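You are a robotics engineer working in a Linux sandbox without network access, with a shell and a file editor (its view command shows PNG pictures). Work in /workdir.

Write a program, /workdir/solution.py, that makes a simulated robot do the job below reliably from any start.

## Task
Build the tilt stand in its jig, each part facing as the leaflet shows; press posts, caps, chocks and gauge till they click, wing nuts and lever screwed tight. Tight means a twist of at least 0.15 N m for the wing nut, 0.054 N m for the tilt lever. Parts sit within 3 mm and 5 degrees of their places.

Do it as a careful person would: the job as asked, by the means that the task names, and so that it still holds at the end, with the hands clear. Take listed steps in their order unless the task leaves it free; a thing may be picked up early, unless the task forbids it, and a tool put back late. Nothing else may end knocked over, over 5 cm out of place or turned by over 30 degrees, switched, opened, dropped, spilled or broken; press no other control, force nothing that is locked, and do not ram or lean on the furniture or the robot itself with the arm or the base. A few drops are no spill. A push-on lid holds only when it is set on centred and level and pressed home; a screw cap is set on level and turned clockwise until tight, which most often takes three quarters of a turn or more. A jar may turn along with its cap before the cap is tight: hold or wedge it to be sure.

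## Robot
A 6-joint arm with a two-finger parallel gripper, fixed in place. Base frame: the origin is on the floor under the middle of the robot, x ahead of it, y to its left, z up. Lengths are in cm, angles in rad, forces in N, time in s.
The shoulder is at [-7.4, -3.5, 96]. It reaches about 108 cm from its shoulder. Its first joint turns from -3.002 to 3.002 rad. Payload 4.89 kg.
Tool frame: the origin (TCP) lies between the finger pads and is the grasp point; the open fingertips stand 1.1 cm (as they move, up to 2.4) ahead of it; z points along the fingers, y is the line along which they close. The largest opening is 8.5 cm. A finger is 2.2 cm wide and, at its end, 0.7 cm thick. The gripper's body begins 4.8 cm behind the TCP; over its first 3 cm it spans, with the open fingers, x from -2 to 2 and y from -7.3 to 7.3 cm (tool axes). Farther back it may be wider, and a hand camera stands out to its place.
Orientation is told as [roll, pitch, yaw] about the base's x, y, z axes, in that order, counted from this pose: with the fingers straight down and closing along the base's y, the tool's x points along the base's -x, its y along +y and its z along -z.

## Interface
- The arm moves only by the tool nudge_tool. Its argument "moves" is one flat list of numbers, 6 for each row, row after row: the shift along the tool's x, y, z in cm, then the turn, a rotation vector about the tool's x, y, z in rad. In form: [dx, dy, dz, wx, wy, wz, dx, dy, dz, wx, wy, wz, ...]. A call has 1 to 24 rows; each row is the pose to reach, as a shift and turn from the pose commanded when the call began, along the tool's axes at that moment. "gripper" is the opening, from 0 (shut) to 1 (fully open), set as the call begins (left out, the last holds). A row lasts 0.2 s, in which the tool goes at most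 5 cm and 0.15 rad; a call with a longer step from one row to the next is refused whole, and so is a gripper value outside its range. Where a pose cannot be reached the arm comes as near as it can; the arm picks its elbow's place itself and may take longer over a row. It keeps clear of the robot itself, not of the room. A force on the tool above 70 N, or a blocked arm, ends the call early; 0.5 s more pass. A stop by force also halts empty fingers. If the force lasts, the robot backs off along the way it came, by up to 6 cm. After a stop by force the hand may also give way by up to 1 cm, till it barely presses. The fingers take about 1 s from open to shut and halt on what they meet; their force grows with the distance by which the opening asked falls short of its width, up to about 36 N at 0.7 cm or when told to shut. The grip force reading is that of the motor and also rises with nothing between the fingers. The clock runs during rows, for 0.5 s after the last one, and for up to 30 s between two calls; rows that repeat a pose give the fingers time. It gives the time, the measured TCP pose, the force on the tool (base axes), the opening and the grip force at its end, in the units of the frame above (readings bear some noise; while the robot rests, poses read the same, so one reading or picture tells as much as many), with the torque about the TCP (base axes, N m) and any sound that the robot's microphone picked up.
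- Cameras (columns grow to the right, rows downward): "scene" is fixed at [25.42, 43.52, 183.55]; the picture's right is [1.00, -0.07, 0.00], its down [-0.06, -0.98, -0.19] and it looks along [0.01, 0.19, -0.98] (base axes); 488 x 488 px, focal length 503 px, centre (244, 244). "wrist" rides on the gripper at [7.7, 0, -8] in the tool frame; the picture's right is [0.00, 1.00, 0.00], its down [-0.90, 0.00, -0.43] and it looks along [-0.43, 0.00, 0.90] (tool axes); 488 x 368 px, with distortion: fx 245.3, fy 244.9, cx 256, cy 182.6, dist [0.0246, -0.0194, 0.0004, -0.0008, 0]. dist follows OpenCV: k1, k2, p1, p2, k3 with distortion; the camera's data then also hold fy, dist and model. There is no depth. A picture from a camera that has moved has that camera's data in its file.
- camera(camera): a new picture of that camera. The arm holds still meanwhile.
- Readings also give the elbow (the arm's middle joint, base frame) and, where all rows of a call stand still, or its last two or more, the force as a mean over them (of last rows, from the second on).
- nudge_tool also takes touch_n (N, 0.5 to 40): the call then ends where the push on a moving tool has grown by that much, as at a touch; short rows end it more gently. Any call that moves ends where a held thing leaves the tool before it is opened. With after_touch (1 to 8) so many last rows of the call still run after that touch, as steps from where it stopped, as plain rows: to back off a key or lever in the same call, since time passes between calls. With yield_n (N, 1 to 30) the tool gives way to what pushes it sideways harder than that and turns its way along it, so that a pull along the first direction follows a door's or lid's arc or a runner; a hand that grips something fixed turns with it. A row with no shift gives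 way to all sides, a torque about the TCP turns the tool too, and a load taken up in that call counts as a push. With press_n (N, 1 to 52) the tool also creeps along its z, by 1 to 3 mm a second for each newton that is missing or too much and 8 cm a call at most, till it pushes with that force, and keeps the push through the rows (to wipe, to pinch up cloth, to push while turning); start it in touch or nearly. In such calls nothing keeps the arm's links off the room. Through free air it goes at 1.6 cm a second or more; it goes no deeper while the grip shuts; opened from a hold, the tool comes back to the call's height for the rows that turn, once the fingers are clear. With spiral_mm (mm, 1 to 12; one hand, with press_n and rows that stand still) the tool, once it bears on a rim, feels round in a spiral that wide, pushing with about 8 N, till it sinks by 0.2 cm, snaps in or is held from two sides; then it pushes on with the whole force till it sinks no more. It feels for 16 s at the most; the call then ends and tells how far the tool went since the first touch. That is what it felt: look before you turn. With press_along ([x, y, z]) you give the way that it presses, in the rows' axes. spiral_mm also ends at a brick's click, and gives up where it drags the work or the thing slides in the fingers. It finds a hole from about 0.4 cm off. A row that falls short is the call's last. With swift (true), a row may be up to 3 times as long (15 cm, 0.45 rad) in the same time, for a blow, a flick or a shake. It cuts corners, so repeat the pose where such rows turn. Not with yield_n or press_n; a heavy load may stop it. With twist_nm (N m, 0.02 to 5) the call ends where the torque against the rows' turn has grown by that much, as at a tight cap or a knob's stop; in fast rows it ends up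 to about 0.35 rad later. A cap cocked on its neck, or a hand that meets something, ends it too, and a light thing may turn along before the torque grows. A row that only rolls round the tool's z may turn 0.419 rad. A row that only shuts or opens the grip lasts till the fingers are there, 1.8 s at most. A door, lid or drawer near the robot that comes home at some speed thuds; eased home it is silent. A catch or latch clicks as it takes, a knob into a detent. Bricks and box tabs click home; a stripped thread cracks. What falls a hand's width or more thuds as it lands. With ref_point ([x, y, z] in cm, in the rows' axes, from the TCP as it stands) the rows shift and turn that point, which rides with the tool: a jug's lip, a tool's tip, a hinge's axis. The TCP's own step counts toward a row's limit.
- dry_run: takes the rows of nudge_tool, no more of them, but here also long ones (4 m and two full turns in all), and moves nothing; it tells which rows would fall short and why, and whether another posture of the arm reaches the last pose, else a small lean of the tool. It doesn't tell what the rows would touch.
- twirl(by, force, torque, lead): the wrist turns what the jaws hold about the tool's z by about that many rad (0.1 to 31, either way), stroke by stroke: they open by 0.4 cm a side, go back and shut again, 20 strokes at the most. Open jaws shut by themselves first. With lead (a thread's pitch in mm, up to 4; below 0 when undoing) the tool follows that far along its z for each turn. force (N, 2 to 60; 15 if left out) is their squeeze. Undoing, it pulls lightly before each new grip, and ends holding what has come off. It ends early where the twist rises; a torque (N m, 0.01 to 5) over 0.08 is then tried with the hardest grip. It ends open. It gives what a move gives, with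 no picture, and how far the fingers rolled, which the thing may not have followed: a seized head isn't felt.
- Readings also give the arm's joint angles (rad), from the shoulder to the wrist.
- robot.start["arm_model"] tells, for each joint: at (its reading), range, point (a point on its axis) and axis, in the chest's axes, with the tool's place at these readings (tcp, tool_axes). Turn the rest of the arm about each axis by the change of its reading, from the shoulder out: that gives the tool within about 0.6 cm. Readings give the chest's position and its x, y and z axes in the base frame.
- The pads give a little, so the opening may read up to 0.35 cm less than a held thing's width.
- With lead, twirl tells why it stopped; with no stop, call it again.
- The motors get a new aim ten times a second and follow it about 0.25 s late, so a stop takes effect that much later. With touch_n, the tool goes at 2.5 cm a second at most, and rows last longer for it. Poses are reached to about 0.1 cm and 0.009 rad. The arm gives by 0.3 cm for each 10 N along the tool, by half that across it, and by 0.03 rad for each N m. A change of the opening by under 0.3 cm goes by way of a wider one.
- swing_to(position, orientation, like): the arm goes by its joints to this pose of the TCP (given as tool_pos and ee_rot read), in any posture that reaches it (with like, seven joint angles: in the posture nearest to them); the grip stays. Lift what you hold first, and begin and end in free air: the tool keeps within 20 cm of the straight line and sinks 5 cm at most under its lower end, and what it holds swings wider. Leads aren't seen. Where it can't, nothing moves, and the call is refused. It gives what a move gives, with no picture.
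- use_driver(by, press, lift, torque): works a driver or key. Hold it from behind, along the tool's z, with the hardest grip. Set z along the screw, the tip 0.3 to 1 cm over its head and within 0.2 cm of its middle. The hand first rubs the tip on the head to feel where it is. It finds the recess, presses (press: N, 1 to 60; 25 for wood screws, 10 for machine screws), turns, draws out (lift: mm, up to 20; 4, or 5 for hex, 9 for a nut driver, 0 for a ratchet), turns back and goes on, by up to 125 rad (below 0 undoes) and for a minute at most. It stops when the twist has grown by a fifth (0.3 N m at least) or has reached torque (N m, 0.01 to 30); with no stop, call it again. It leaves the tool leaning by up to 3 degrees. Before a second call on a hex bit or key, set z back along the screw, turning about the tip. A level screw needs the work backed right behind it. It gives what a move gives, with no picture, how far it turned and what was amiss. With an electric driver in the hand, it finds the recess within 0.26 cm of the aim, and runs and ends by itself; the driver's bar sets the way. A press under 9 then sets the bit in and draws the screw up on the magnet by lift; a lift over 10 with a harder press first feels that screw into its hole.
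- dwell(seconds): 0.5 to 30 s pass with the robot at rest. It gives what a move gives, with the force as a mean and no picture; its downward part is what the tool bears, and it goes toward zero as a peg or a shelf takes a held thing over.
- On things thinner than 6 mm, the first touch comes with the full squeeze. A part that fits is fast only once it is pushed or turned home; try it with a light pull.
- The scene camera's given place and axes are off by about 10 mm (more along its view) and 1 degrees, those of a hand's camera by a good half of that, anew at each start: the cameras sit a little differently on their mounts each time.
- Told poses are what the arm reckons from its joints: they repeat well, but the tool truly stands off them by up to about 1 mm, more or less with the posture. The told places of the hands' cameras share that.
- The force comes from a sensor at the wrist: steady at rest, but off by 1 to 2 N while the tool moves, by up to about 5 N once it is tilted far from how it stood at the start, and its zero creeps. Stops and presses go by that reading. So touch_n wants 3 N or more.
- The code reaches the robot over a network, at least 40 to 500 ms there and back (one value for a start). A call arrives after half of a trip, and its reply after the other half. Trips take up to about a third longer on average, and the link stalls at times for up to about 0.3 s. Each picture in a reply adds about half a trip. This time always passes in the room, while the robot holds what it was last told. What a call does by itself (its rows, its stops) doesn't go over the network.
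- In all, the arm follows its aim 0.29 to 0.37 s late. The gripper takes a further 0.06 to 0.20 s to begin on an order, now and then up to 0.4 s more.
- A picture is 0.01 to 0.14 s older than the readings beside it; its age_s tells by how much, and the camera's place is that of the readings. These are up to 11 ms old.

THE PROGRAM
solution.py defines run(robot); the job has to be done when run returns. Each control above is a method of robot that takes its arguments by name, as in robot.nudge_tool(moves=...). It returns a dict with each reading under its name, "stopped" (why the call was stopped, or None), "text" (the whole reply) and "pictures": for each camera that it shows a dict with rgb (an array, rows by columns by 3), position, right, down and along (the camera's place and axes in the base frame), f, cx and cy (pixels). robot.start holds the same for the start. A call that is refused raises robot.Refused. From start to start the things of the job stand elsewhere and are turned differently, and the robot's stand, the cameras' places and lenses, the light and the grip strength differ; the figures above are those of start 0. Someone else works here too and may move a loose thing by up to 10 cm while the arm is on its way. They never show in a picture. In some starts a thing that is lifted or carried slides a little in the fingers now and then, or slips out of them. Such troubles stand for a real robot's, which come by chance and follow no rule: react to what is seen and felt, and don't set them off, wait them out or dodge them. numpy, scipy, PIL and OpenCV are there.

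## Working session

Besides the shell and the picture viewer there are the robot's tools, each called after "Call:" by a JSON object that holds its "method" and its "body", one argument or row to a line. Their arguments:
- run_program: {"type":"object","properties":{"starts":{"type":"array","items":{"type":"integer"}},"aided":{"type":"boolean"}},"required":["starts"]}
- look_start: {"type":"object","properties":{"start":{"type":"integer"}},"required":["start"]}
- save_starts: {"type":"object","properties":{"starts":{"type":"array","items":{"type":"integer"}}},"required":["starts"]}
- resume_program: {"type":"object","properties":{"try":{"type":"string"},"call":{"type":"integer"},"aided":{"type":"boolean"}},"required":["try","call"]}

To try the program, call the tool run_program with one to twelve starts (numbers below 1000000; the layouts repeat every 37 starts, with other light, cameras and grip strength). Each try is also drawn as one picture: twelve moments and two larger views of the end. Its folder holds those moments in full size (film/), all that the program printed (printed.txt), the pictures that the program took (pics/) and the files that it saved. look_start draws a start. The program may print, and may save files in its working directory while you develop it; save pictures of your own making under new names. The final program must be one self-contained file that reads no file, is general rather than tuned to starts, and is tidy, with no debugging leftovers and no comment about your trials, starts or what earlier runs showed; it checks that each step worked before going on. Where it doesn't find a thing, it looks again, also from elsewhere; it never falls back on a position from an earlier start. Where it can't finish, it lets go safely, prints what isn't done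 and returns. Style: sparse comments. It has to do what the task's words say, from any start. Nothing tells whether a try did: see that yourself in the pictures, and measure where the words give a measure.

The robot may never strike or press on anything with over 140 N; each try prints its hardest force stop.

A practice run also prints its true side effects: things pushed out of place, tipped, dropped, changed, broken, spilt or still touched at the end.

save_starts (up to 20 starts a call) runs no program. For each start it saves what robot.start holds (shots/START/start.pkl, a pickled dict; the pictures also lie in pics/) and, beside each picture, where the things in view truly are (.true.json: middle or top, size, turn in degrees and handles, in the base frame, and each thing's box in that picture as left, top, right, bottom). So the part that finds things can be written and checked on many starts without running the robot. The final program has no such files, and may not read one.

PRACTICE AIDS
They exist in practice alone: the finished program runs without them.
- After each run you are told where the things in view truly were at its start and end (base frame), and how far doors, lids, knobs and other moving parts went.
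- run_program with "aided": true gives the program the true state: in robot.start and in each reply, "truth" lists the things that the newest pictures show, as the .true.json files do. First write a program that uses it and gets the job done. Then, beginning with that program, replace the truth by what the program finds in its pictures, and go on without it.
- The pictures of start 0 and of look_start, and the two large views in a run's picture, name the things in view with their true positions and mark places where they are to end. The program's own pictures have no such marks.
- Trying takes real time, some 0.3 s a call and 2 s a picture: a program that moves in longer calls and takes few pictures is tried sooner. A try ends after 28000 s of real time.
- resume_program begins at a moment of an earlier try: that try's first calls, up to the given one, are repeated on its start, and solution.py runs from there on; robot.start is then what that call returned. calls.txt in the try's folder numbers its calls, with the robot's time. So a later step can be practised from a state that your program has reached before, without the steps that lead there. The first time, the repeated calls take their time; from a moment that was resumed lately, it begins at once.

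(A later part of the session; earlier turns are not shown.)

```bash
cd /workdir && cat src/a_geom.py src/b_parts.py src/c_view.py
```

```text
"""Builds the tilt stand: finds the parts with the cameras, sets them upright and fits them in the leaflet's order.

Lengths are in cm. Poses are 4 x 4 matrices. The jig frame lies on the board under the middle of the
stand's base, x to the right and y towards the leaflet.
"""
import functools
import itertools

import cv2
import numpy as np
from scipy import ndimage, sparse
from scipy.spatial import ConvexHull
from scipy.spatial.transform import Rotation

PI = np.pi
EX, EY, EZ = np.eye(3)
DOWN = np.diag([-1.0, 1.0, -1.0])


def say(*a, **k): pass #dbg
# ---------------------------------------------------------------- geometry

def rot(v):
    return cv2.Rodrigues(np.asarray(v, float))[0]


def rotvec(R):
    return Rotation.from_matrix(R[:3, :3]).as_rotvec()


def rz(a):
    return rot([0, 0, a])


def pose(p=(0, 0, 0), R=None):
    T = np.eye(4)
    T[:3, 3] = p
    if R is not None:
        T[:3, :3] = R
    return T


def inv(T):
    return pose(-T[:3, :3].T @ T[:3, 3], T[:3, :3].T)


def apply(T, p):
    return np.asarray(p, float) @ T[:3, :3].T + T[:3, 3]


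def shifted(T, d):
    return pose(T[:3, 3] + d, T[:3, :3])


def twist(x):
    return pose(x[:3], rot(x[3:6]))


def untwist(T):
    return np.r_[T[:3, 3], rotvec(T)]


def norm(v):
    return float(np.linalg.norm(v))


def unit(v):
    v = np.asarray(v, float)
    return v / (np.linalg.norm(v, axis=-1, keepdims=True) + 1e-12)


def cross(a, b):
    return np.array([a[1] * b[2] - a[2] * b[1], a[2] * b[0] - a[0] * b[2], a[0] * b[1] - a[1] * b[0]])


def wrap(a):
    return (a + PI) % (2 * PI) - PI


def yaw_of(T):
    return float(np.arctan2(T[1, 0] - T[0, 1], T[0, 0] + T[1, 1]))


def tilt_of(T):
    return float(np.arccos(np.clip(T[2, 2], -1, 1)))


def turn_to(a, b):
    """The smallest rotation that takes direction a to b."""
    axis = cross(a, b)
    return rot(unit(axis) * np.arctan2(norm(axis), np.dot(a, b)))


def level(T):
    return pose(T[:3, 3], turn_to(T[:3, 2], EZ) @ T[:3, :3])


# ---------------------------------------------------------------- shapes

class Solid:
    """A convex piece of a shape."""

    def __init__(self, corners, tag='', outline_only=False):
        corners = np.asarray(corners, float)
        hull = ConvexHull(corners)
        keep = np.unique(np.round(hull.equations, 5) + 0.0, axis=0, return_index=True)[1]
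        self.planes = hull.equations[keep]
        self.corners = corners[hull.vertices]
        self.tag = tag
        self.edges = []
        on = np.abs(self.corners @ self.planes[:, :3].T + self.planes[:, 3]) < 1e-4
        shared = on.T.astype(int) @ on.astype(int)
        for i, j in zip(*np.nonzero(np.triu(shared, 1) >= 2)):
            a, b = self.corners[on[:, i] & on[:, j]][:2]
            n, m = self.planes[i, :3], self.planes[j, :3]
            self.edges.append((a, b, n, m, outline_only or n @ m > 0.93))

    def depth(self, points):
        """Signed distance to the surface, negative inside; a little short near corners."""
        return (points @ self.planes[:, :3].T + self.planes[:, 3]).max(-1)


def box(x, y, z, tag=''):
    spans = [(-s, s) if np.isscalar(s) else s for s in (x, y, z)]
    return Solid(list(itertools.product(*spans)), tag)


def prism(profile, axis, span, tag='', **kw):
    return Solid([np.insert(np.array(p, float), axis, s) for p in profile for s in span], tag, **kw)


def lathe(profile, at=(0, 0), axis=2, tag='', sides=20, **kw):
    """A convex body of revolution from (radius, height) pairs."""
    turn = np.arange(sides) * 2 * PI / sides
    return Solid([np.insert([at[0] + r * np.cos(a), at[1] + r * np.sin(a)], axis, h)
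                  for r, h in profile for a in turn], tag, **kw)


def rod(r, span, at=(0, 0), axis=2, tag=''):
    return lathe([(r, span[0]), (r, span[1])], at, axis, tag)


def loop(points, normal, tag='mark'):
    """Edges drawn on a face: the rim of a hole, a slot or a display."""
    points, normal = np.asarray(points, float), np.asarray(normal, float)
    return [(a, b, normal, normal, False, tag) for a, b in zip(points, np.roll(points, -1, 0))]


def ring(r, at, z, up=1, tag='mark'):
    turn = np.arange(16) * PI / 8
    return loop(np.c_[at[0] + r * np.cos(turn), at[1] + r * np.sin(turn), np.full(16, z)], up * EZ, tag)


class Shape:
    """Convex pieces, with points along their edges for matching against pictures."""

    def __init__(self, solids, marks=(), step=0.2):
        self.solids = solids
        self.corners = np.vstack([s.corners for s in solids])
        self.lo, self.hi = self.corners.min(0), self.corners.max(0)
        self.centre = (self.lo + self.hi) / 2
        self.radius = np.linalg.norm(self.corners - self.centre, axis=1).max()
        self.planes = np.vstack([s.planes for s in solids])
        self.starts = np.cumsum([0] + [len(s.planes) for s in solids])[:-1]
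        edges = [e + (s.tag,) for s in solids for e in s.edges] + list(marks)
        rows, tags = [], []
        for a, b, n, m, smooth, tag in edges:
            length = norm(b - a)
            count = max(1, round(length / step))
            for t in (np.arange(count) + 0.5) / count:
                rows.append(np.r_[a + (b - a) * t, (b - a) / length, n, m, smooth, length / count])
                tags.append(tag)
        rows, tags = np.array(rows), np.array(tags)
        point, n, m = rows[:, :3], rows[:, 6:9], rows[:, 9:12]
        # where two pieces meet flush there is no edge
        flush = np.zeros(len(rows), bool)
        for a, b in ((n, m), (m, n)):
            out = unit(a - b * (a * b).sum(1, keepdims=True))
            flush |= (self.depth(point + 0.02 * out - 0.004 * b) < 0) & (self.depth(point + 0.02 * out + 0.004 * b) > 0)
        flush &= (n * m).sum(1) < 0.999
        keep = ~flush & (self.depth(point) > -0.005)
        rows, self.tags = rows[keep], tags[keep]
        self.point, self.tangent, self.n, self.m = rows[:, :3], rows[:, 3:6], rows[:, 6:9], rows[:, 9:12]
        self.smooth, self.length = rows[:, 12] > 0, rows[:, 13]
        points = np.vstack([self.corners, self.point])
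        self.hull = points[np.unique(np.floor(points / step), axis=0, return_index=True)[1]]

    def depth(self, points):
        d = points @ self.planes[:, :3].T + self.planes[:, 3]
        return np.maximum.reduceat(d, self.starts, axis=-1).min(-1)

    def entry(self, eye, points, shrink=0.0):
        """The fraction of the way from eye to each point at which the shape is hit; inf for a miss."""
        at_eye = (self.planes[:, :3] @ eye + self.planes[:, 3] + shrink).astype(np.float32)
        slope = (points - eye).astype(np.float32) @ self.planes[:, :3].T.astype(np.float32)
        slope[np.abs(slope) < 1e-7] = 1e-7
        t = -at_eye / slope
        enter = np.maximum.reduceat(np.where(slope < 0, t, 0), self.starts, axis=1)
        leave = np.minimum.reduceat(np.where(slope > 0, t, np.inf), self.starts, axis=1)
        return np.where(enter < leave, enter, np.inf).min(1)

    def visible(self, eye):
        """Indices of the edge points seen from eye, and which of them lie on the outline."""
        to_eye = eye - self.point
        a, b = (to_eye * self.n).sum(1) > 0, (to_eye * self.m).sum(1) > 0
        idx = np.nonzero(np.where(self.smooth, a != b, a | b))[0]
        hit = self.entry(eye, self.point[idx], 0.012)
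        return idx[hit > 1], ((a != b)[idx] & np.isinf(hit))[hit > 1]


# ---------------------------------------------------------------- the kit

SIDES = (-1, 1)
HERE = np.eye(4)
TABLE, BASE_TOP, FOOT, FORK, AXLE, DECK = -1.8, 0.8, 0.77, 5.6, 5.0, 0.8
BEARING_X, STUD_Y, PIN_Y, POST_AT = 8.85, 5.2, -2.3, (4.53, -5.2)
BOARD_X, BOARD_Y = (-34, 34), (-13.5, 18.5)


def rectangle(x, y, z):
    return [(-x, -y, z), (x, -y, z), (x, y, z), (-x, y, z)]


def rounded(x, y, h, r):
    """A block with rounded top edges, as a block whose top is drawn in by as much."""
    return Solid(rectangle(x, y, 0) + rectangle(x, y, h - 3 * r) + rectangle(x - 0.3 * r, y - 0.3 * r, h - 0.2 * r))


BOARD = Shape(
    [box(BOARD_X, BOARD_Y, (TABLE, 0), 'board')]
    + [box(11.6, (s * 7.6, s * 8.4), (0, 0.78), 'rim') for s in SIDES]
    + [box((s * 10.8, s * 11.6), 7.6, (0, 0.78), 'rim') for s in SIDES], step=0.4)

BASE = Shape(
    [box(10.7, 7.5, (0, BASE_TOP), 'base')]
    + [rod(0.29, (BASE_TOP, top), (s * x, y), tag='pin') for s in SIDES
       for x, y, top in ((BEARING_X, STUD_Y, 2.95), (BEARING_X, PIN_Y, 1.8), (*POST_AT, 1.77))], step=0.2)

SHAPES = {
    'upright': Shape(
        [box(0.9, (-3.2, 6.4), (0, FOOT), 'foot'), box(0.7, 1.4, (FOOT, 4.58))]
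        + [box(0.7, (s * 0.44, s * 1.4), (4.58, FORK)) for s in SIDES]
        + [lathe([(0.23, FORK), (0.23, 6.0), (0.13, 6.2)], (0, s), sides=12, outline_only=True) for s in SIDES],
        [e for y in (PIN_Y, STUD_Y) for e in ring(0.33, (0, y), FOOT) + ring(0.33, (0, y), 0, -1)], 0.2),
    'washer': Shape([rod(0.9, (0, 0.3))], ring(0.32, (0, 0), 0.3) + ring(0.32, (0, 0), 0, -1), 0.15),
    'nut': Shape(
        [rod(0.7, (0, 1.0))]
        + [prism([(s * x, z) for x, z in ((0.6, 0.25), (1.3, 0.65), (1.6, 1.1), (1.6, 1.57), (1.3, 1.9), (0.9, 1.9), (0.55, 1))],
                 1, (-0.2, 0.2)) for s in SIDES],
        ring(0.32, (0, 0), 1.0) + ring(0.32, (0, 0), 0, -1), 0.15),
    'post': Shape([rod(0.645, (0, 5.38))], step=0.15),
    'platform': Shape(
        [box(6.78, (-8.39, 5.19), (0.41, DECK), 'plate'), box(2.2, (4.62, 5.19), (DECK, 2.25), 'handle'),
         box(1.3, (-7.51, -6.89), (DECK, 1.48), 'rib'), rod(0.4, (-9.8, 10.0), axis=0, tag='steel'),
         box((10.0, 11.4), 0.7, (-0.7, 0.67), 'steel'), rod(0.26, (0.67, 1.73), (10.7, 0), tag='steel')]
        + [box((s * 4.99, s * 5.59), (-3.26, -0.74), (DECK, 1.45), 'rib') for s in SIDES]
        + [rod(0.68, (s * 7.44, s * 8.03), axis=0, tag='steel') for s in SIDES], step=0.3),
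    'cap': Shape([rounded(0.69, 1.79, 1.38, 0.12)], step=0.15),
    'chock': Shape(
        [box(0.8, 0.3, (0, 0.9))]
        + [prism([(s * 1.75, 0), (s * 0.3, 0), (s * 0.3, 0.9), (s * 1.75, 1.75)], 0, (-0.8, 0.8)) for s in SIDES],
        loop(rectangle(0.41, 1.36, 0), -EZ), 0.15),
    'gauge': Shape([rounded(1.89, 0.99, 2.97, 0.15)], step=0.15),
    'lever': Shape(
        [rod(0.65, (0, 1.1)), rod(0.39, (1.1, 4.62)),
         lathe([(0.45, 4.62), (1.07, 4.91), (1.11, 5.7), (0.99, 6.52), (0.44, 6.78)], outline_only=True)], step=0.15),
}

TABLE_TOP = Shape([box(80, (-18.5, 60), (TABLE - 4, TABLE), 'table')], step=200)
LEAFLET = Shape([box(21, (0, 30), (-0.5, 0), 'leaflet')], step=1.0)
LEAFLET_LEAN = 1.0
WALLS = Shape([box((59, 99), (-19, 60), (TABLE, 12)), box((-99, -62), (-19, 60), (TABLE, 60)), box(99, (44, 60), (TABLE, 60))], step=200)
# where the jig offers parts on pegs
HOMES = {'washer': [(-25.8, -10, 0.9), (-25.8, -3.8, 0.9)], 'post': [(16, -9, 0), (21, -9, 0)], 'lever': [(27, -9, 0)]}
HOLDERS = Shape(
    [box((x - 0.5, x + 0.5), (y - 1.35, y + 1.35), (0, 1.8)) for x in (17, 24) for y in (4.5, 13.7)]
    + [lathe([(0.62, 0), (0.62, z)], (x, y), sides=8, outline_only=True) for x, y, z in HOMES['washer']]
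    + [lathe([(0.25, 0), (0.25, 1.2)], (x, y), sides=6, outline_only=True) for at in HOMES.values() for x, y, _ in at], step=0.4)
KIT = ['platform', 'upright', 'upright', 'gauge', 'chock', 'chock', 'washer', 'washer', 'post', 'post', 'lever', 'cap', 'cap', 'nut', 'nut']
ROUND = ('washer', 'post', 'lever')
HALF_TURNS = [np.diag(d).astype(float) for d in ((1, 1, 1), (-1, -1, 1), (1, -1, -1), (-1, 1, -1))]
# turns that leave a part's outline as it is
LOOKALIKE = {'upright': HALF_TURNS[:1], 'platform': HALF_TURNS[:1], 'nut': HALF_TURNS[:2], 'chock': HALF_TURNS[:2],
             'gauge': HALF_TURNS, 'cap': HALF_TURNS + [rot(EY * PI / 2) @ R for R in HALF_TURNS],
             'washer': HALF_TURNS[::2], 'post': HALF_TURNS[::2], 'lever': HALF_TURNS[:1]}
CAMERA_AT, CAMERA_AXIS = np.array([7.7, 0, -8]), np.array([-0.431, 0, 0.902])


def reach_of_tips(opening):
    """How far the fingertips stand ahead of the TCP."""
    return np.sqrt(5.715 ** 2 - (opening / 2 - 0.55) ** 2) - 3.245


def hand(opening):
    return hand_shape(round(opening * 5) / 5)


@functools.lru_cache(None)
def hand_shape(opening):
    h, t = opening / 2, reach_of_tips(opening)
    swing = np.arctan2(h - 0.55, t + 3.245) + 0.88

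    def link(a, b):
        return [np.add(p, 0.6 * rz(u)[:2, 0]) for p in (a, b) for u in np.arange(4) * PI / 2]

    finger = [([(h, t), (h + 0.7, t), (h + 0.7, t - 3.75), (h, t - 3.75)], 1.1, 'pad'),
              ([(h + 0.7, t - 0.3), (h + 1.35, t - 1.6), (h + 3, t - 4.7), (h + 2.6, t - 5.7), (h + 0.2, t - 4.6)], 0.75, 'finger'),
              (link((1.27, -7.7), (h + 0.72, t - 4.45)), 1.95, 'finger'),
              (link((h + 2.6, t - 5.1), (3.06 + 3.15 * np.sin(swing), -8.35 + 3.15 * np.cos(swing))), 1.35, 'finger')]
    return Shape([prism(np.array(profile) * (s, 1), 0, (-width, width), tag) for s in SIDES for profile, width, tag in finger]
                 + [box(1.95, 4, (-9, -6.4), 'finger'), box(3.75, 4.2, (-16, -7.6), 'body'),
                    box((3.75, 10.6), 2.4, (-12, -7.3), 'body')], step=0.35)


# ---------------------------------------------------------------- pictures

# half-planes in log(red / green), log(green / blue), counted from the board's colour
HUES = {'platform': [(-1, 0, -0.45)], 'chock': [(-0.6, 0.5, -0.275), (-1, 0, 0.7)],
        'upright': [(1, -0.08, -0.58), (-0.62, 1, 0)], 'gauge': [(1, 0, -0.8), (0.62, -1, 0)]}


class View:
    """One picture and the pose of its camera."""

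    def __init__(self, pic, frame=HERE):
        self.img = np.ascontiguousarray(pic['rgb']).astype(np.float32)
        self.h, self.w = self.img.shape[:2]
        u, _, vt = np.linalg.svd(np.c_[pic['right'], pic['down'], pic['along']])
        self.T = self.told = inv(frame) @ pose(pic['position'], u @ vt)
        self.f = self.told_f = np.array([pic['f'], pic.get('fy', pic['f'])])
        self.c = np.array([pic['cx'], pic['cy']]) - 0.5
        self.dist = np.array(pic.get('dist', np.zeros(5)), float)
        self.free = np.ones((self.h, self.w), bool)
        self.tool = self.opening = None
        self.colours = {}
        r, g, b = cv2.split(np.log(cv2.GaussianBlur(self.img, (0, 0), 0.5) + 3))
        self.tone, self.tint = cv2.merge([r - g, g - b, (r + g + b) / 3]), np.zeros(3, np.float32)

    @property
    def eye(self):
        return self.T[:3, 3]

    def project(self, points):
        """Pixels of points given in the camera's frame."""
        z = np.maximum(points[..., 2], 0.3)
        x, y = points[..., 0] / z, points[..., 1] / z
        k1, k2, p1, p2, k3 = self.dist
        r = np.minimum(x * x + y * y, 2.0)
        return np.stack([x * k + 2 * p1 * x * y + p2 * (r + 2 * x * x),
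                         y * k + 2 * p2 * x * y + p1 * (r + 2 * y * y)], -1) * self.f + self.c

    def pixel(self, points):
        return self.project(apply(inv(self.T), points))

    def rays(self, uv):
        K = np.array([[self.f[0], 0, self.c[0]], [0, self.f[1], self.c[1]], [0, 0, 1]])
        xy = cv2.undistortPoints(np.asarray(uv, float).reshape(-1, 1, 2), K, self.dist).reshape(-1, 2)
        return unit(np.c_[xy, np.ones(len(xy))]) @ self.T[:3, :3].T

    def sees(self, uv, margin=3):
        u, v = np.round(uv[..., 0]).astype(int), np.round(uv[..., 1]).astype(int)
        inside = (u >= margin) & (u < self.w - margin) & (v >= margin) & (v < self.h - margin)
        return inside & self.free[v.clip(0, self.h - 1), u.clip(0, self.w - 1)]

    def colour(self, kind):
        """Where the picture has the colour of that kind of part, between 0 and 1."""
        if kind not in self.colours:
            red, yellow, _ = cv2.split(self.tone - self.tint)
            margin = np.min([a * red + b * yellow + c for a, b, c in HUES[kind]], 0)
            self.colours[kind] = np.clip(0.5 + 4 * margin, 0, 1)
        return self.colours[kind]

    def stencil(self, kind):
        return cv2.merge([60 * self.colour(kind)] * 2)

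    def cover(self, things, grow=0):
        """The pixels covered by (solids, pose) pairs."""
        mask = np.zeros((self.h, self.w), np.uint8)
        for solids, T in things:
            for solid in solids:
                p = apply(inv(self.T) @ T, solid.corners)
                ahead, behind = p[p[:, 2] > 1], p[p[:, 2] <= 1][:, None]
                if len(ahead):
                    p = np.vstack([ahead, *(ahead + (behind - ahead) * (1 - ahead[:, 2:]) / (behind - ahead)[..., 2:])])
                    uv = np.round(self.project(p) * 8).astype(np.int32)
                    cv2.fillConvexPoly(mask, cv2.convexHull(uv), 1, shift=3)
        return cv2.dilate(mask, np.ones((2 * grow + 1,) * 2, np.uint8)) > 0

    def hide_fingers(self, tool, grow=3):
        fingers = [s for s in hand(self.opening).solids if s.tag != 'body']
        self.free = ~self.cover([(fingers, tool)], grow)


def sample(img, uv, border=cv2.BORDER_REPLICATE):
    uv = np.asarray(uv, np.float32)
    flat = uv.reshape(-1, 2)
    padded = np.resize(flat, (-(-len(flat) // 1024), 1024, 2)) if len(flat) > 1024 else flat[None]
    out = cv2.remap(img, padded, None, cv2.INTER_LINEAR, borderMode=border)
    return out.reshape((-1,) + img.shape[2:])[:len(flat)].reshape(uv.shape[:-1] + img.shape[2:])


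class Edges:
    """The edges of a shape at pose T as one view should show them, and the picture's edges near them."""

    def __init__(self, view, shape, T, reach, others=(), img=None):
        C = inv(view.T) @ T
        idx, outline = shape.visible(inv(C)[:3, 3])
        p = apply(C, shape.point[idx])
        uv = view.project(p)
        along = view.project(p + 0.01 * shape.tangent[idx] @ C[:3, :3].T) - uv
        stretch = np.linalg.norm(along, axis=1) * p[:, 2] / (0.01 * view.f[0])
        ok = view.sees(uv) & (p[:, 2] > 2) & (stretch > 0.25)
        for other, To in others:
            if ok.any():
                O = inv(To) @ view.T
                ok[ok] = other.entry(O[:3, 3], apply(O, p[ok]), 0.1) > 1
        self.idx, self.p, self.uv, self.outline, self.C = idx[ok], p[ok], uv[ok], outline[ok], C
        spacing = shape.length[self.idx] * stretch[ok] * view.f[0] / self.p[:, 2]
        self.weight = np.minimum(spacing / 3, 1)
        along = unit(along[ok])
        self.normal = np.c_[along[:, 1], -along[:, 0]]
        x, y, z = self.p.T
        a, b = (self.normal * view.f).T
        self.grad = np.c_[a / z, b / z, -(a * x + b * y) / z ** 2]
        self.offset = self.strength = np.zeros(0)
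        if reach and len(self.idx):
            self.search(view.img if img is None else img, along, reach)

    def search(self, img, along, reach):
        s = np.arange(-reach - 1.5, reach + 1.6, 0.5)
        line = self.uv[:, None] + self.normal[:, None] * s[:, None]
        colour = sample(img, [line - along[:, None], line, line + along[:, None]]).mean(0)
        mean, change = colour.mean(1), colour[:, 3:] - colour[:, :-3]
        # a change of hue counts for more than one of brightness, which may be a shadow
        shade = np.einsum('nsc,nc->ns', change, unit(mean))
        step = np.sqrt(np.maximum(4 * (change ** 2).sum(2) - 3 * shade ** 2, 0))
        mid = (s[3:] + s[:-3])[1:-1] / 2
        before, here, after = step[:, :-2], step[:, 1:-1], step[:, 2:]
        peak = (here >= before) & (here > after)
        best = np.argmax(peak * np.sqrt(here) * np.exp(-0.5 * (mid / (0.6 * reach)) ** 2), axis=1)
        row = np.arange(len(best))
        a, b, c = before[row, best], here[row, best], after[row, best]
        self.offset = mid[best] + np.clip(0.25 * (c - a) / np.maximum(2 * b - a - c, 1e-3), -0.25, 0.25)
        self.strength = peak[row, best] * b ** 3 / (b ** 3 + (5 + 0.04 * mean.mean(1)) ** 3)

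    def pull(self, scale):
        return self.weight * self.strength / (1 + (self.offset / scale) ** 2) ** 2

    def by_object(self, centre):
        """How the edges move with a twist of the object about a point of its own frame."""
        g = self.grad @ self.C[:3, :3]
        return np.c_[g, np.cross(apply(inv(self.C), self.p) - centre, g)]

    def by_camera(self):
        return -np.c_[self.grad, np.cross(self.p, self.grad)]
```

```bash
cd /workdir && cat src/d_arm.py src/e_jig.py src/f_fit.py
```

```text
# ---------------------------------------------------------------- arm

class Kinematics:
    """Closed-form inverse kinematics for the elbow-up posture, sized from the robot's own arm model."""

    def __init__(self, start):
        model = start['arm_model']
        point = np.array(model['point']) + start['chest position']
        axis = np.array(model['axis'])
        tcp = np.array(model['tcp']) + start['chest position']
        side = axis[1]
        flat = point - np.outer(point @ side, side)
        wrist = point[5] + axis[5] * ((point[6] - point[5]) @ axis[5])
        self.origin = np.r_[point[0, :2], point[1, 2]]
        self.upper, self.fore = norm(flat[3] - flat[1]), norm(flat[4] - flat[3])
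        self.link = abs((wrist - point[4]) @ axis[5])
        self.offset = (wrist - self.origin) @ side
        self.hand = norm(tcp - wrist)
        self.limits = np.array(model['range'])[[0, 1, 3, 4, 5, 6]]
        self.heading = 0.0

    def reframe(self, D):
        self.origin, self.heading = apply(inv(D), self.origin), self.heading + yaw_of(D)

    def frame(self, p, z):
        """Joints 1 to 5 for a tool at p pointing along z, the tool's axes at zero roll, and the reach to spare."""
        w = p - self.hand * z - self.origin
        q1 = np.arctan2(w[1], w[0]) - np.arcsin(min(1.0, self.offset / max(norm(w[:2]), 1e-6)))
        out, side, _ = rz(q1).T
        link = unit(cross(z, side))
        r, h = (w - self.link * link) @ out, (w - self.link * link)[2]
        a, b = self.upper, self.fore
        q3 = np.arccos(np.clip((r * r + h * h - a * a - b * b) / (2 * a * b), -1, 1))
        q2 = np.arctan2(r, h) - np.arctan2(b * np.sin(q3), a + b * np.cos(q3))
        q4 = q2 + q3 + np.arctan2(link[2], link @ out)
        q5 = np.arccos(np.clip(z @ side, -1, 1))
        return np.array([wrap(q1 + self.heading), q2, q3, q4, q5]), np.array([-link, cross(link, z), z]).T, a + b - np.hypot(r, h)

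    def links(self, T):
        """Points along the wrist and the forearm."""
        q, R, _ = self.frame(T[:3, 3], T[:3, 2])
        out, side, _ = rz(q[0] - self.heading).T
        wrist = T[:3, 3] - self.hand * T[:3, 2]
        knuckle = wrist + self.link * R[:, 0]
        end = knuckle - self.offset * side
        elbow = self.origin + self.upper * (np.sin(q[1]) * out + np.cos(q[1]) * EZ)
        return np.array([wrist + 5 * T[:3, 2], wrist - 2 * T[:3, 2], knuckle, knuckle + 2 * R[:, 0], (knuckle + end) / 2, end,
                         (3 * end + elbow) / 4, (end + elbow) / 2])

    def solve(self, T):
        q, R, spare = self.frame(T[:3, 3], T[:3, 2])
        return np.r_[q, np.arctan2(T[:3, 0] @ R[:, 1], T[:3, 0] @ R[:, 0])], spare

    def roll(self, T):
        return self.solve(T)[0][5]

    def with_roll(self, p, z, roll):
        return pose(p, self.frame(p, z)[1] @ rz(roll))

    def reaches(self, T, spare=1.0, margin=0.06):
        q, left = self.solve(T)
        others = [0, 1, 3, 4, 5]
        within = (q > self.limits[:, 0] + margin) & (q < self.limits[:, 1] - margin)
        return left > spare and within[others].all() and q[2] < 2.6 and 0.45 < q[4] < PI - 0.45

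    def path(self, start, goal, step=4.0, turn=0.13):
        """A straight line on which the last joint turns evenly, so that it never runs into its stop."""
        r0, r1 = self.roll(start), self.roll(goal)
        lean = rotvec(turn_to(start[:3, 2], goal[:3, 2]))
        count = max(1, int(np.ceil(norm(goal[:3, 3] - start[:3, 3]) / step)))
        while True:
            poses = [self.with_roll(start[:3, 3] * (1 - t) + goal[:3, 3] * t, rot(lean * t) @ start[:3, 2], r0 + (r1 - r0) * t)
                     for t in np.arange(1, count + 1) / count]
            widest = max(norm(rotvec(inv(a) @ b)) for a, b in zip([start] + poses, poses))
            if widest <= turn:
                return poses
            count = max(count + 1, int(count * widest / turn))


class Arm:
    """The robot's controls in terms of poses. aim is the pose last commanded, T the one measured."""

    def __init__(self, robot):
        self.robot = robot
        self.kin = Kinematics(robot.start)
        self.frame = HERE
        self.clicks = 0
        self.note(robot.start)
        self.aim = self.T

    def reframe(self, D):
        self.frame = self.frame @ D
        self.T, self.aim = inv(D) @ self.T, inv(D) @ self.aim
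        self.kin.reframe(D)

    def note(self, reply):
        self.T = inv(self.frame) @ pose(reply['tool_pos'], Rotation.from_euler('xyz', reply['ee_rot']).as_matrix() @ DOWN)
        self.force = np.array(reply.get('mean force', reply['force']), float) @ self.frame[:3, :3]
        self.torque = np.array(reply['torque'], float) @ self.frame[:3, :3]
        self.opening = reply['opening']
        self.stopped = bool(reply['stopped']) or 'out of reach' in reply['text']
        heard = ' '.join(line for line in reply['text'].splitlines() if line.startswith('heard'))
        self.clicks += 'snap' in heard or 'click' in heard

    def rows(self, poses, jaw=None, **options):
        """Runs through the poses; tells whether it got to the last."""
        if jaw is not None:
            options['gripper'] = float(np.clip(jaw / 8.5, 0, 1))
        for i in range(0, len(poses), 24):
            back = inv(self.aim)
            self.note(self.robot.nudge_tool(moves=[float(x) for T in poses[i:i + 24] for x in untwist(back @ T)], **options))
            self.aim = self.T if self.stopped or 'press_n' in options else poses[i:i + 24][-1]
            if self.stopped:
                return False
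        return True

    def move(self, *goals, step=4.0, hold=0, fast=False, **options):
        poses, start = [], self.aim
        for goal in goals:
            poses += self.kin.path(start, goal, 8.0, 0.3) if fast else self.kin.path(start, goal, step)
            start = goal
            poses += [goal] * fast
        return self.rows(poses + [start] * hold, **options, **({'swift': True} if fast else {}))

    def settle(self, goal, within=0.025):
        """In free air, brings the measured pose onto the goal."""
        for _ in range(4):
            error = untwist(inv(self.T) @ goal)
            if norm(error[:3]) + 3 * norm(error[3:]) < within:
                break
            self.aim = self.T
            self.move(goal, step=1.5, hold=1)
        self.aim = self.T

    def grip(self, opening):
        self.rows([self.aim], jaw=opening)

    def wait(self, seconds=0.5):
        self.note(self.robot.dwell(seconds=seconds))

    def view(self, camera='wrist'):
        view = View(self.robot.camera(camera=camera)['pictures'][camera], self.frame)
        view.tool, view.opening = self.T, self.opening
        return view


# ---------------------------------------------------------------- finding the jig

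BLUE_AREA = Shape([box(BOARD_X, BOARD_Y, (-0.1, 0)), box(11.6, 8.4, (0.2, 0.3))], step=0.6)


def blue_of(view):
    red, yellow, _ = cv2.split(cv2.GaussianBlur(view.tone, (0, 0), 1.0))
    plain = (red > -0.55) & (view.img.max(2) > 40)
    return (plain & (red + yellow < np.percentile((red + yellow)[plain], 5) + 0.27)).astype(np.float32)


def spot_board(views, middles, yaws, span):
    """The jig's rough pose from the board's colour, tried around each of the middles, and how well it matches."""
    blues = [(2 * blue_of(v) - 1) * v.free for v in views]
    cells = np.stack(np.meshgrid(*[np.arange(-44, 45.0)] * 2), -1)
    templates = []
    for yaw in yaws:
        x, y = np.moveaxis(cells @ rz(yaw)[:2, :2], -1, 0)
        outside = np.maximum(abs(x) - BOARD_X[1], np.maximum(BOARD_Y[0] - y, y - BOARD_Y[1]))
        inside = np.maximum(11.6 - abs(x), 0) * np.maximum(8.4 - abs(y), 0) > 0
        templates.append(np.where(inside, -1, np.where(outside < 0, 1, -1.0 * (outside < 4))).astype(np.float32))
    best = (-1, HERE)
    for middle in middles:
        grid = middle + np.stack(np.meshgrid(*[np.arange(-44.0 - span, 45 + span)] * 2, [0]), -1)[:, :, 0]
        plans = [sample(blue, v.pixel(grid), cv2.BORDER_CONSTANT) for v, blue in zip(views, blues)]
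        plan = sum(plans) / np.maximum(1, sum(abs(p) for p in plans))
        for yaw, template in zip(yaws, templates):
            _, score, _, (i, j) = cv2.minMaxLoc(cv2.matchTemplate(plan, template, cv2.TM_CCORR))
            if score / abs(template).sum() > best[0]:
                best = (score / abs(template).sum(), pose(grid[j + 44, i + 44], rz(yaw)))
    return best


class Lens:
    """What the wrist camera's true place and focal length differ by from the told ones."""

    def __init__(self):
        self.shift, self.zoom, self.offset = np.zeros(6), 0.0, np.zeros(3)
        self.tint = np.zeros(3, np.float32)

    def place(self, view, slack=np.zeros(6)):
        view.T = shifted(view.told, -self.offset) @ twist(self.shift) @ twist(slack)
        view.f = view.told_f * (1 + self.zoom)
        view.tint = self.tint

    def calibrate(self, views, jig, height_known=False):
        """Fits lens and jig to the board's edges; gives the jig's pose in the views' frame and the share of edges found."""
        if len(views) > 3:
            A = np.vstack([np.c_[v.tool[:3, :3], np.eye(3)] for v in views])
            self.offset = np.linalg.lstsq(A, np.concatenate([(v.told - v.tool)[:3, 3] for v in views]), rcond=None)[0][3:]
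        sigma = np.r_[3, 3, 0.01 if height_known else 3, 0.001, 0.001, 0.05, 1, 1, 1.5, 0.02, 0.02, 0.02, 0.005, ([0.03] * 3 + [0.0012] * 3) * len(views)]
        x = np.r_[untwist(jig), self.shift, self.zoom, np.zeros(6 * len(views))]
        masks = [cv2.GaussianBlur(blue_of(v), (0, 0), 1)[..., None].repeat(3, 2) * 100 for v in views]
        for reach in (20, 20, 16, 12, 10, 8, 6, 5, 4, 4, 3, 3, 2, 2, 1.5, 1.5)[9 * height_known:]:
            H, g, found = np.diag(sigma ** -2), -x / sigma ** 2, []
            for i, view in enumerate(views):
                own = np.arange(13 + 6 * i, 19 + 6 * i)
                self.place(view, x[own])
                view.hide_fingers(view.tool, int(reach) + 2)
                T = twist(x)
                for e in ([Edges(view, BLUE_AREA, T, reach, img=masks[i])] if reach > 5 else
                          [Edges(view, BOARD, T, reach, [(BASE, T)]), Edges(view, BASE, T, reach, [(BOARD, T)])]):
                    A = np.c_[e.by_object(0), e.by_camera(), ((e.uv - view.c) * e.normal).sum(1), e.by_camera()]
                    w = e.pull(reach / 2.5) * min(1, 4 / reach) ** 2
                    cols = np.r_[:13, own]
                    H[np.ix_(cols, cols)] += A.T @ (A * w[:, None])
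                    g[cols] += A.T @ (w * e.offset)
                    found.append((w.sum(), e.weight.sum()))
            x += np.linalg.solve(H, g)
            self.shift, self.zoom = x[6:12].copy(), x[12]
        self.tint = np.median(np.vstack([v.tone[m[..., 0] > 99] for v, m in zip(views, masks)]), 0)
        self.slacks = x[13:].reshape(-1, 6)
        return twist(x), np.divide(*np.sum(found, 0))


# ---------------------------------------------------------------- poses from pictures

FREE = np.array([1, 1, 1, 0.5, 0.5, 0.5])
FLAT = np.array([1, 1, 0.003, 0.001, 0.001, 0.5])


def about(T, centre, x):
    """T moved by the twist x, given in the outer axes about the point centre of its own frame."""
    c = apply(T, centre)
    return pose(c + x[:3], rot(x[3:])) @ pose(-c) @ T


def in_reach(shape, T, others):
    c = apply(T, shape.centre)
    return [(s, To) for s, To in others if norm(apply(To, s.centre) - c) < s.radius + shape.radius + 12]


def refine(shape, T, views, others, sigma=FREE, reaches=(5, 4, 3, 2, 1.5, 1.5), axes=np.eye(3), colour=None):
    """Fits a pose to the edges in the views, or to the outline of a colour.

    sigma tells how far the pose may stray from T along and about the axes.
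    """
    x = np.zeros(6)
    frame = np.kron(np.eye(2), axes)
    prior = frame @ np.diag(np.asarray(sigma, float) ** -2) @ frame.T
    for reach in reaches:
        now = about(T, shape.centre, x)
        H, g = prior.copy(), -prior @ x
        for view in views:
            e = Edges(view, shape, now, reach, others, view.stencil(colour) if colour else None)
            A, w = e.by_object(shape.centre) @ np.kron(np.eye(2), now[:3, :3].T), 4 * e.pull(0.3 + reach / (1.5 if colour else 3))
            if colour:
                w *= e.outline & (shape.tags[e.idx] != 'steel')
            H += A.T @ (A * w[:, None])
            g += A.T @ (w * e.offset)
        x = x + np.linalg.solve(H, g)
    return about(T, shape.centre, x)


def evidence(shape, T, views, others):
    """The length of edge that the views confirm at that pose, and the length that they should show."""
    edges = [Edges(view, shape, T, 2.5, others) for view in views]
    return (sum((e.weight * e.strength * np.exp(-0.5 * (e.offset / 0.75) ** 2)).sum() for e in edges),
            sum(e.weight.sum() for e in edges) + 1e-6)


def gap(shape, T, others, least=3.0):
    """The least distance between a shape and the others, negative where they overlap."""
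    c = apply(T, shape.centre)
    for other, To in others:
        if norm(c - apply(To, other.centre)) < shape.radius + other.radius + least:
            between = inv(To) @ T
            for a, b, M in ((shape, other, between), (other, shape, inv(between))):
                points = apply(M, a.hull)
                points = points[(abs(points - b.centre) < b.hi - b.centre + max(least, 0)).all(1)]
                if len(points):
                    least = min(least, b.depth(points).min())
    return least


@functools.lru_cache(None)
def attitudes(kind):
    """Rotations that cover the ways a part can lie, each look once."""
    k = np.arange(130) + 0.5
    z = 1 - k / 65
    ups = np.vstack([EZ, EX, EY, -EZ, -EX, -EY, np.c_[np.cos(2.4 * k), np.sin(2.4 * k), 0 * k] * np.sqrt(1 - z * z)[:, None] + np.outer(z, EZ)])
    if kind in ROUND:
        ups = np.c_[np.hypot(ups[:, 0], ups[:, 1]), 0 * ups[:, 0], ups[:, 2]]
    kept = []
    for up in ups[ups[:, 2] > (0.93 if kind == 'platform' else -2)]:
        if all(up @ R @ other < 0.975 for other in kept for R in LOOKALIKE[kind]):
            kept.append(up)
    yaws = np.arange(0, 2 * PI, PI / (30 if kind == 'platform' else 15))
    return np.array([rz(yaw) @ (turn_to(up, EZ) if up[2] > -0.99 else HALF_TURNS[2]) for up in kept for yaw in yaws])


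def guesses(kind, centre, views, fixed, count, spread=5):
    """Rough poses around centre whose edges run along those of the pictures, the best first."""
    shape, turns = SHAPES[kind], attitudes(kind)
    size, bins = 12, 8
    cell = shape.radius / (size - 2)
    pick = np.linspace(0, len(shape.point) - 1, min(len(shape.point), 400)).astype(int)
    shifts = np.stack(np.meshgrid(*[np.arange(-spread, spread + 1.0)] * 3), -1).reshape(-1, 3)
    shifts = shifts[np.linalg.norm(shifts, axis=1) <= spread]
    total = np.zeros((len(turns), len(shifts)), np.float32)
    for view in views:
        distance = norm(centre - view.eye)
        R = turn_to(view.T[:3, 2], unit(centre - view.eye)) @ view.T[:3, :3]
        ticks = np.arange(-2 * (size + spread), 2 * (size + spread) + 1) * cell / 2
        uv = view.pixel(centre + np.stack(np.meshgrid(ticks, ticks), -1) @ R[:, :2].T)
        blur = max(0.5, 0.3 * cell * view.f[0] / distance)
        source = view.colour(kind)[..., None] * 0.7 if kind in HUES else view.tone * np.float32([1.5, 1.5, 1])
        patch = sample(cv2.GaussianBlur(source, (0, 0), blur), uv).reshape(len(ticks), len(ticks), -1)
        gy, gx = np.gradient(patch, axis=(0, 1))
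        xx, xy, yy = (gx * gx).sum(2), (gx * gy).sum(2), (gy * gy).sum(2)
        strong = (xx + yy) / (xx + yy + 0.035 ** 2)
        facing = np.arctan2(2 * xy, xx - yy) / 2
        usable = view.sees(uv)
        if kind not in HUES:
            usable &= sample(seams(view, fixed), uv) < 0.3
        answer = np.array([cv2.GaussianBlur((strong * np.cos(facing - b * PI / bins) ** 6 - 0.16) * usable, (0, 0), 0.9)[::2, ::2]
                           for b in range(bins)], np.float32)
        windows = np.lib.stride_tricks.sliding_window_view(answer, (2 * spread + 1,) * 2, (1, 2)).reshape(-1, (2 * spread + 1) ** 2)
        local = (R.T @ turns).astype(np.float32).transpose(0, 2, 1)
        p, t, n, m = (a[pick].astype(np.float32) @ local for a in (shape.point - shape.centre, shape.tangent, shape.n, shape.m))
        p[..., 2] += distance
        a, b = (p * n).sum(-1) < 0, (p * m).sum(-1) < 0
        o, i = np.nonzero(((a != b) | (a & ~shape.smooth[pick] & (kind not in HUES))) & (shape.tags[pick] != 'steel'))
        p, t = p[o, i], t[o, i]
        col, row = np.clip(np.round(p[:, :2] * distance / p[:, 2:] / cell).astype(int) + size, 0, 2 * size).T
        way = np.round(np.arctan2(t[:, 0], -t[:, 1]) * bins / PI).astype(int) % bins
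        weight = shape.length[pick][i] * np.hypot(t[:, 0], t[:, 1])
        templates = sparse.csr_matrix((weight.astype(np.float32), (o, (way * (2 * size + 1) + row) * (2 * size + 1) + col)), (len(turns), len(windows)))
        col, row = np.round(shifts @ R[:, :2]).astype(int).T + spread
        total += (templates @ windows)[:, row * (2 * spread + 1) + col]
    found = []
    best = total.argmax(1)
    square = abs(turns[:, 2]).max(1) > 0.999
    order = np.argsort(-total.max(1))
    for o in np.r_[order[square[order]][:count // 2], order[:40 * count]]:
        T = pose(centre + shifts[best[o]] * cell - turns[o] @ shape.centre, turns[o])
        if all(not alike(kind, T, other, 2.5 * cell, 0.4) for other in found):
            found.append(T)
            if len(found) == count:
                break
    return found


def seams(view, fixed):
    """A picture of the edges of things that are known already."""
    mask = np.zeros((view.h, view.w), np.float32)
    for shape, T in fixed:
        e = Edges(view, shape, T, 0)
        for uv, along in zip(e.uv, e.normal[:, ::-1] * (-2.5, 2.5)):
            cv2.line(mask, np.round(uv - along).astype(int), np.round(uv + along).astype(int), 1, 2)
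    return mask


def alike(kind, A, B, shift, turn):
    centre = SHAPES[kind].centre
    if norm(apply(A, centre) - apply(B, centre)) > shift:
        return False
    if kind in ROUND:
        return max(A[:3, 2] @ B[:3, :3] @ R[:, 2] for R in LOOKALIKE[kind]) > np.cos(turn)
    return max(np.trace(A[:3, :3].T @ B[:3, :3] @ R) for R in LOOKALIKE[kind]) > 1 + 2 * np.cos(turn)


def outline_match(kind, T, views, others):
    """How well the part's outline at that pose covers the patch of its colour, between 0 and 1."""
    shape = SHAPES[kind]
    both = either = 1e-6
    for view in views:
        drawn = view.cover([([s for s in shape.solids if s.tag != 'steel'], T)])
        rows, cols = np.nonzero(cv2.dilate(drawn.astype(np.uint8), np.ones((13, 13), np.uint8)) & view.free)
        if len(rows):
            seen, drawn = view.colour(kind)[rows, cols], drawn[rows, cols]
            both += (seen * drawn).sum()
            either += np.maximum(seen, drawn).sum()
    return both / either


def rested(kind, T, others):
    """The pose turned flat onto the nearest face and lowered onto what is below; None if it lies askew."""
    shape = SHAPES[kind]
    axis = np.argmax(abs(T[2, :3]))
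    if abs(T[2, axis]) < np.cos(0.17) or (axis != 2 and kind in ROUND):
        return None
    T = about(T, shape.centre, np.r_[0, 0, 0, rotvec(turn_to(T[:3, axis] * np.sign(T[2, axis]), EZ))])
    low = apply(T, shape.corners)[:, 2].min()
    floor = min((TABLE, 0, BASE_TOP), key=lambda z: abs(z - low))
    return shifted(T, EZ * (floor - low)) if abs(floor - low) < 0.35 else None


def merit(kind, T, views, others):
    """How well a pose explains the views and obeys gravity; also the share of its edges that is seen."""
    shape = SHAPES[kind]
    found, due = evidence(shape, T, views, others)
    value = found - 0.3 * due
    if kind in HUES:
        value += due * (outline_match(kind, T, views, others) - 0.8)
    clear = gap(shape, T, others)
    astray = max(0, clear - 0.12, -clear - (0.6 if kind in ROUND else 0.12))
    return value - abs(value) * min(astray, 0.8), found / due


def locate(kind, centre, views, others, count=10, spread=5):
    """The best pose of a part near centre: (merit, share of edges seen, pose)."""
    shape = SHAPES[kind]
    others = in_reach(shape, pose(centre), others)
    results, tried = [], []
    for T in guesses(kind, centre, views, others, count, spread):
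        if kind in HUES:
            T = refine(shape, T, views, (), reaches=(14, 10, 7, 5, 3) if shape.radius > 3 else (5, 3), colour=kind)
        else:
            T = refine(shape, T, views, (), reaches=(6, 4, 3) if shape.radius > 2.5 else (3,))
        if any(alike(kind, T, other, 0.1, 0.04) for other in tried):
            continue
        tried.append(T)
        T = refine(shape, T, views, others, reaches=(3, 2, 2))
        results.append((*merit(kind, T, views, others), T))
    results.sort(key=lambda r: -r[0])
    best = max((polish(kind, T, views, others) for _, _, T in results[:3]), key=lambda r: r[0])
    if 0.4 < best[1] < 0.7 and kind in ('lever', 'post'):
        # a shiny stem shows false edges along its highlights
        for end, way in itertools.product((0.5, shape.hi[2] - 1), np.arange(8) * PI / 4):
            T = about(best[2], EZ * end, np.r_[0, 0, 0, best[2][:3, :3] @ rz(way) @ EX * 0.11])
            results.append(polish(kind, T, views, others))
    return max([best] + results[len(tried):], key=lambda r: r[0])


def polish(kind, T, views, others):
    shape = SHAPES[kind]
    T = refine(shape, T, views, others, reaches=(2, 2, 1.5, 1.5))
    best = (*merit(kind, T, views, others), T)
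    flat = rested(kind, T, others)
    if flat is not None:
        flat = refine(shape, flat, views, others, FLAT, (3, 2, 1.5, 1.5))
        value, share = merit(kind, flat, views, others)
        if value > best[0] - 0.1 * abs(best[0]):
            return max(value, best[0]), share, flat
    return best


def laid_true(kind, T):
    """The pose of a round part, spun so that its y axis is level; a washer's upper face counts as its top."""
    if kind == 'washer' and T[2, 2] < 0:
        T = T @ pose(2 * SHAPES[kind].centre, HALF_TURNS[2])
    return T @ pose(R=rz(np.arctan2(T[2, 1], T[2, 0]))) if tilt_of(T) > 0.02 else T


def spots(x, y, z):
    return np.array(list(itertools.product(*map(np.atleast_1d, (x, y, z)))), float)


def seam(x, y):
    return spots(x, y, 0.65), spots(x, y, (0.42, 0.88))


# what tells look-alike poses apart: points on a mark and beside it, the face's normal, the layer of
# View.tone in which the mark is lower, by how much, and its weight
RUN = np.linspace(-1, 1, 7)
MARKS = {
    'cap': [(spots(0.1 * RUN[::3], (-1, 1), 0), spots((-0.48, 0.48), RUN, 0), -EZ, 2, 0.4, 1)]
           + [(*seam(s * 0.69, 1.4 * RUN), s * EX, 2, 0.2, 0.3) for s in SIDES],
    'gauge': [(spots(1.2 * RUN, -0.99, (2.0, 2.3)), spots(1.2 * RUN, -0.99, (0.4, 0.9)), -EY, 0, 0.4, 1),
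              (spots(0.9 * RUN, 0, 0), spots(RUN, (-0.7, 0.7), 0), -EZ, 2, 0.3, 0.5)]
             + [(*seam(1.5 * RUN, s * 0.99), s * EY, 2, 0.15, 0.15) for s in SIDES]
             + [(*seam(s * 1.89, 0.7 * RUN), s * EX, 2, 0.15, 0.15) for s in SIDES],
    'post': [(spots(0.1 * RUN[::3], 0.1 * RUN[::3], 0), spots((-0.33, 0.33), (-0.33, 0.33), 0), -EZ, 2, 0.4, 1)],
}


def facing(kind, T, views, others):
    """The look-alike of a pose whose holes, seam and display are where the views show them, and by what lead."""
    if kind not in MARKS:
        return T, 9
    centre, scores = SHAPES[kind].centre, []
    options = [T @ pose(centre - R @ centre, R) for R in LOOKALIKE[kind]]
    for U in options:
        score = 0.03 * U[2, 2]
        for view, (mark, beside, normal, layer, contrast, weight) in itertools.product(views, MARKS[kind]):
            mark, beside, normal = apply(U, mark), apply(U, beside), U[:3, :3] @ normal
            frontal = unit(view.eye - mark.mean(0)) @ normal
            hidden = any((shape.entry(apply(inv(To), view.eye), apply(inv(To), mark + 0.1 * normal)) < 1).any() for shape, To in others)
            if frontal > 0.15 and not hidden and view.sees(view.pixel(beside)).all():
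                on, off = (sample(view.tone, view.pixel(p))[:, layer].mean() for p in (mark, beside))
                score += weight * min(1, 2.5 * (frontal - 0.1)) * (np.clip((off - on) / contrast, 0, 1) - 0.4)
        scores.append(score)
    best = int(np.argmax(scores))
    rivals = [s for s, U in zip(scores, options) if (inv(U) @ options[best])[2, 2] < 0.9 or (kind == 'gauge' and U is not options[best])]
    return options[best], scores[best] - max(rivals)
```

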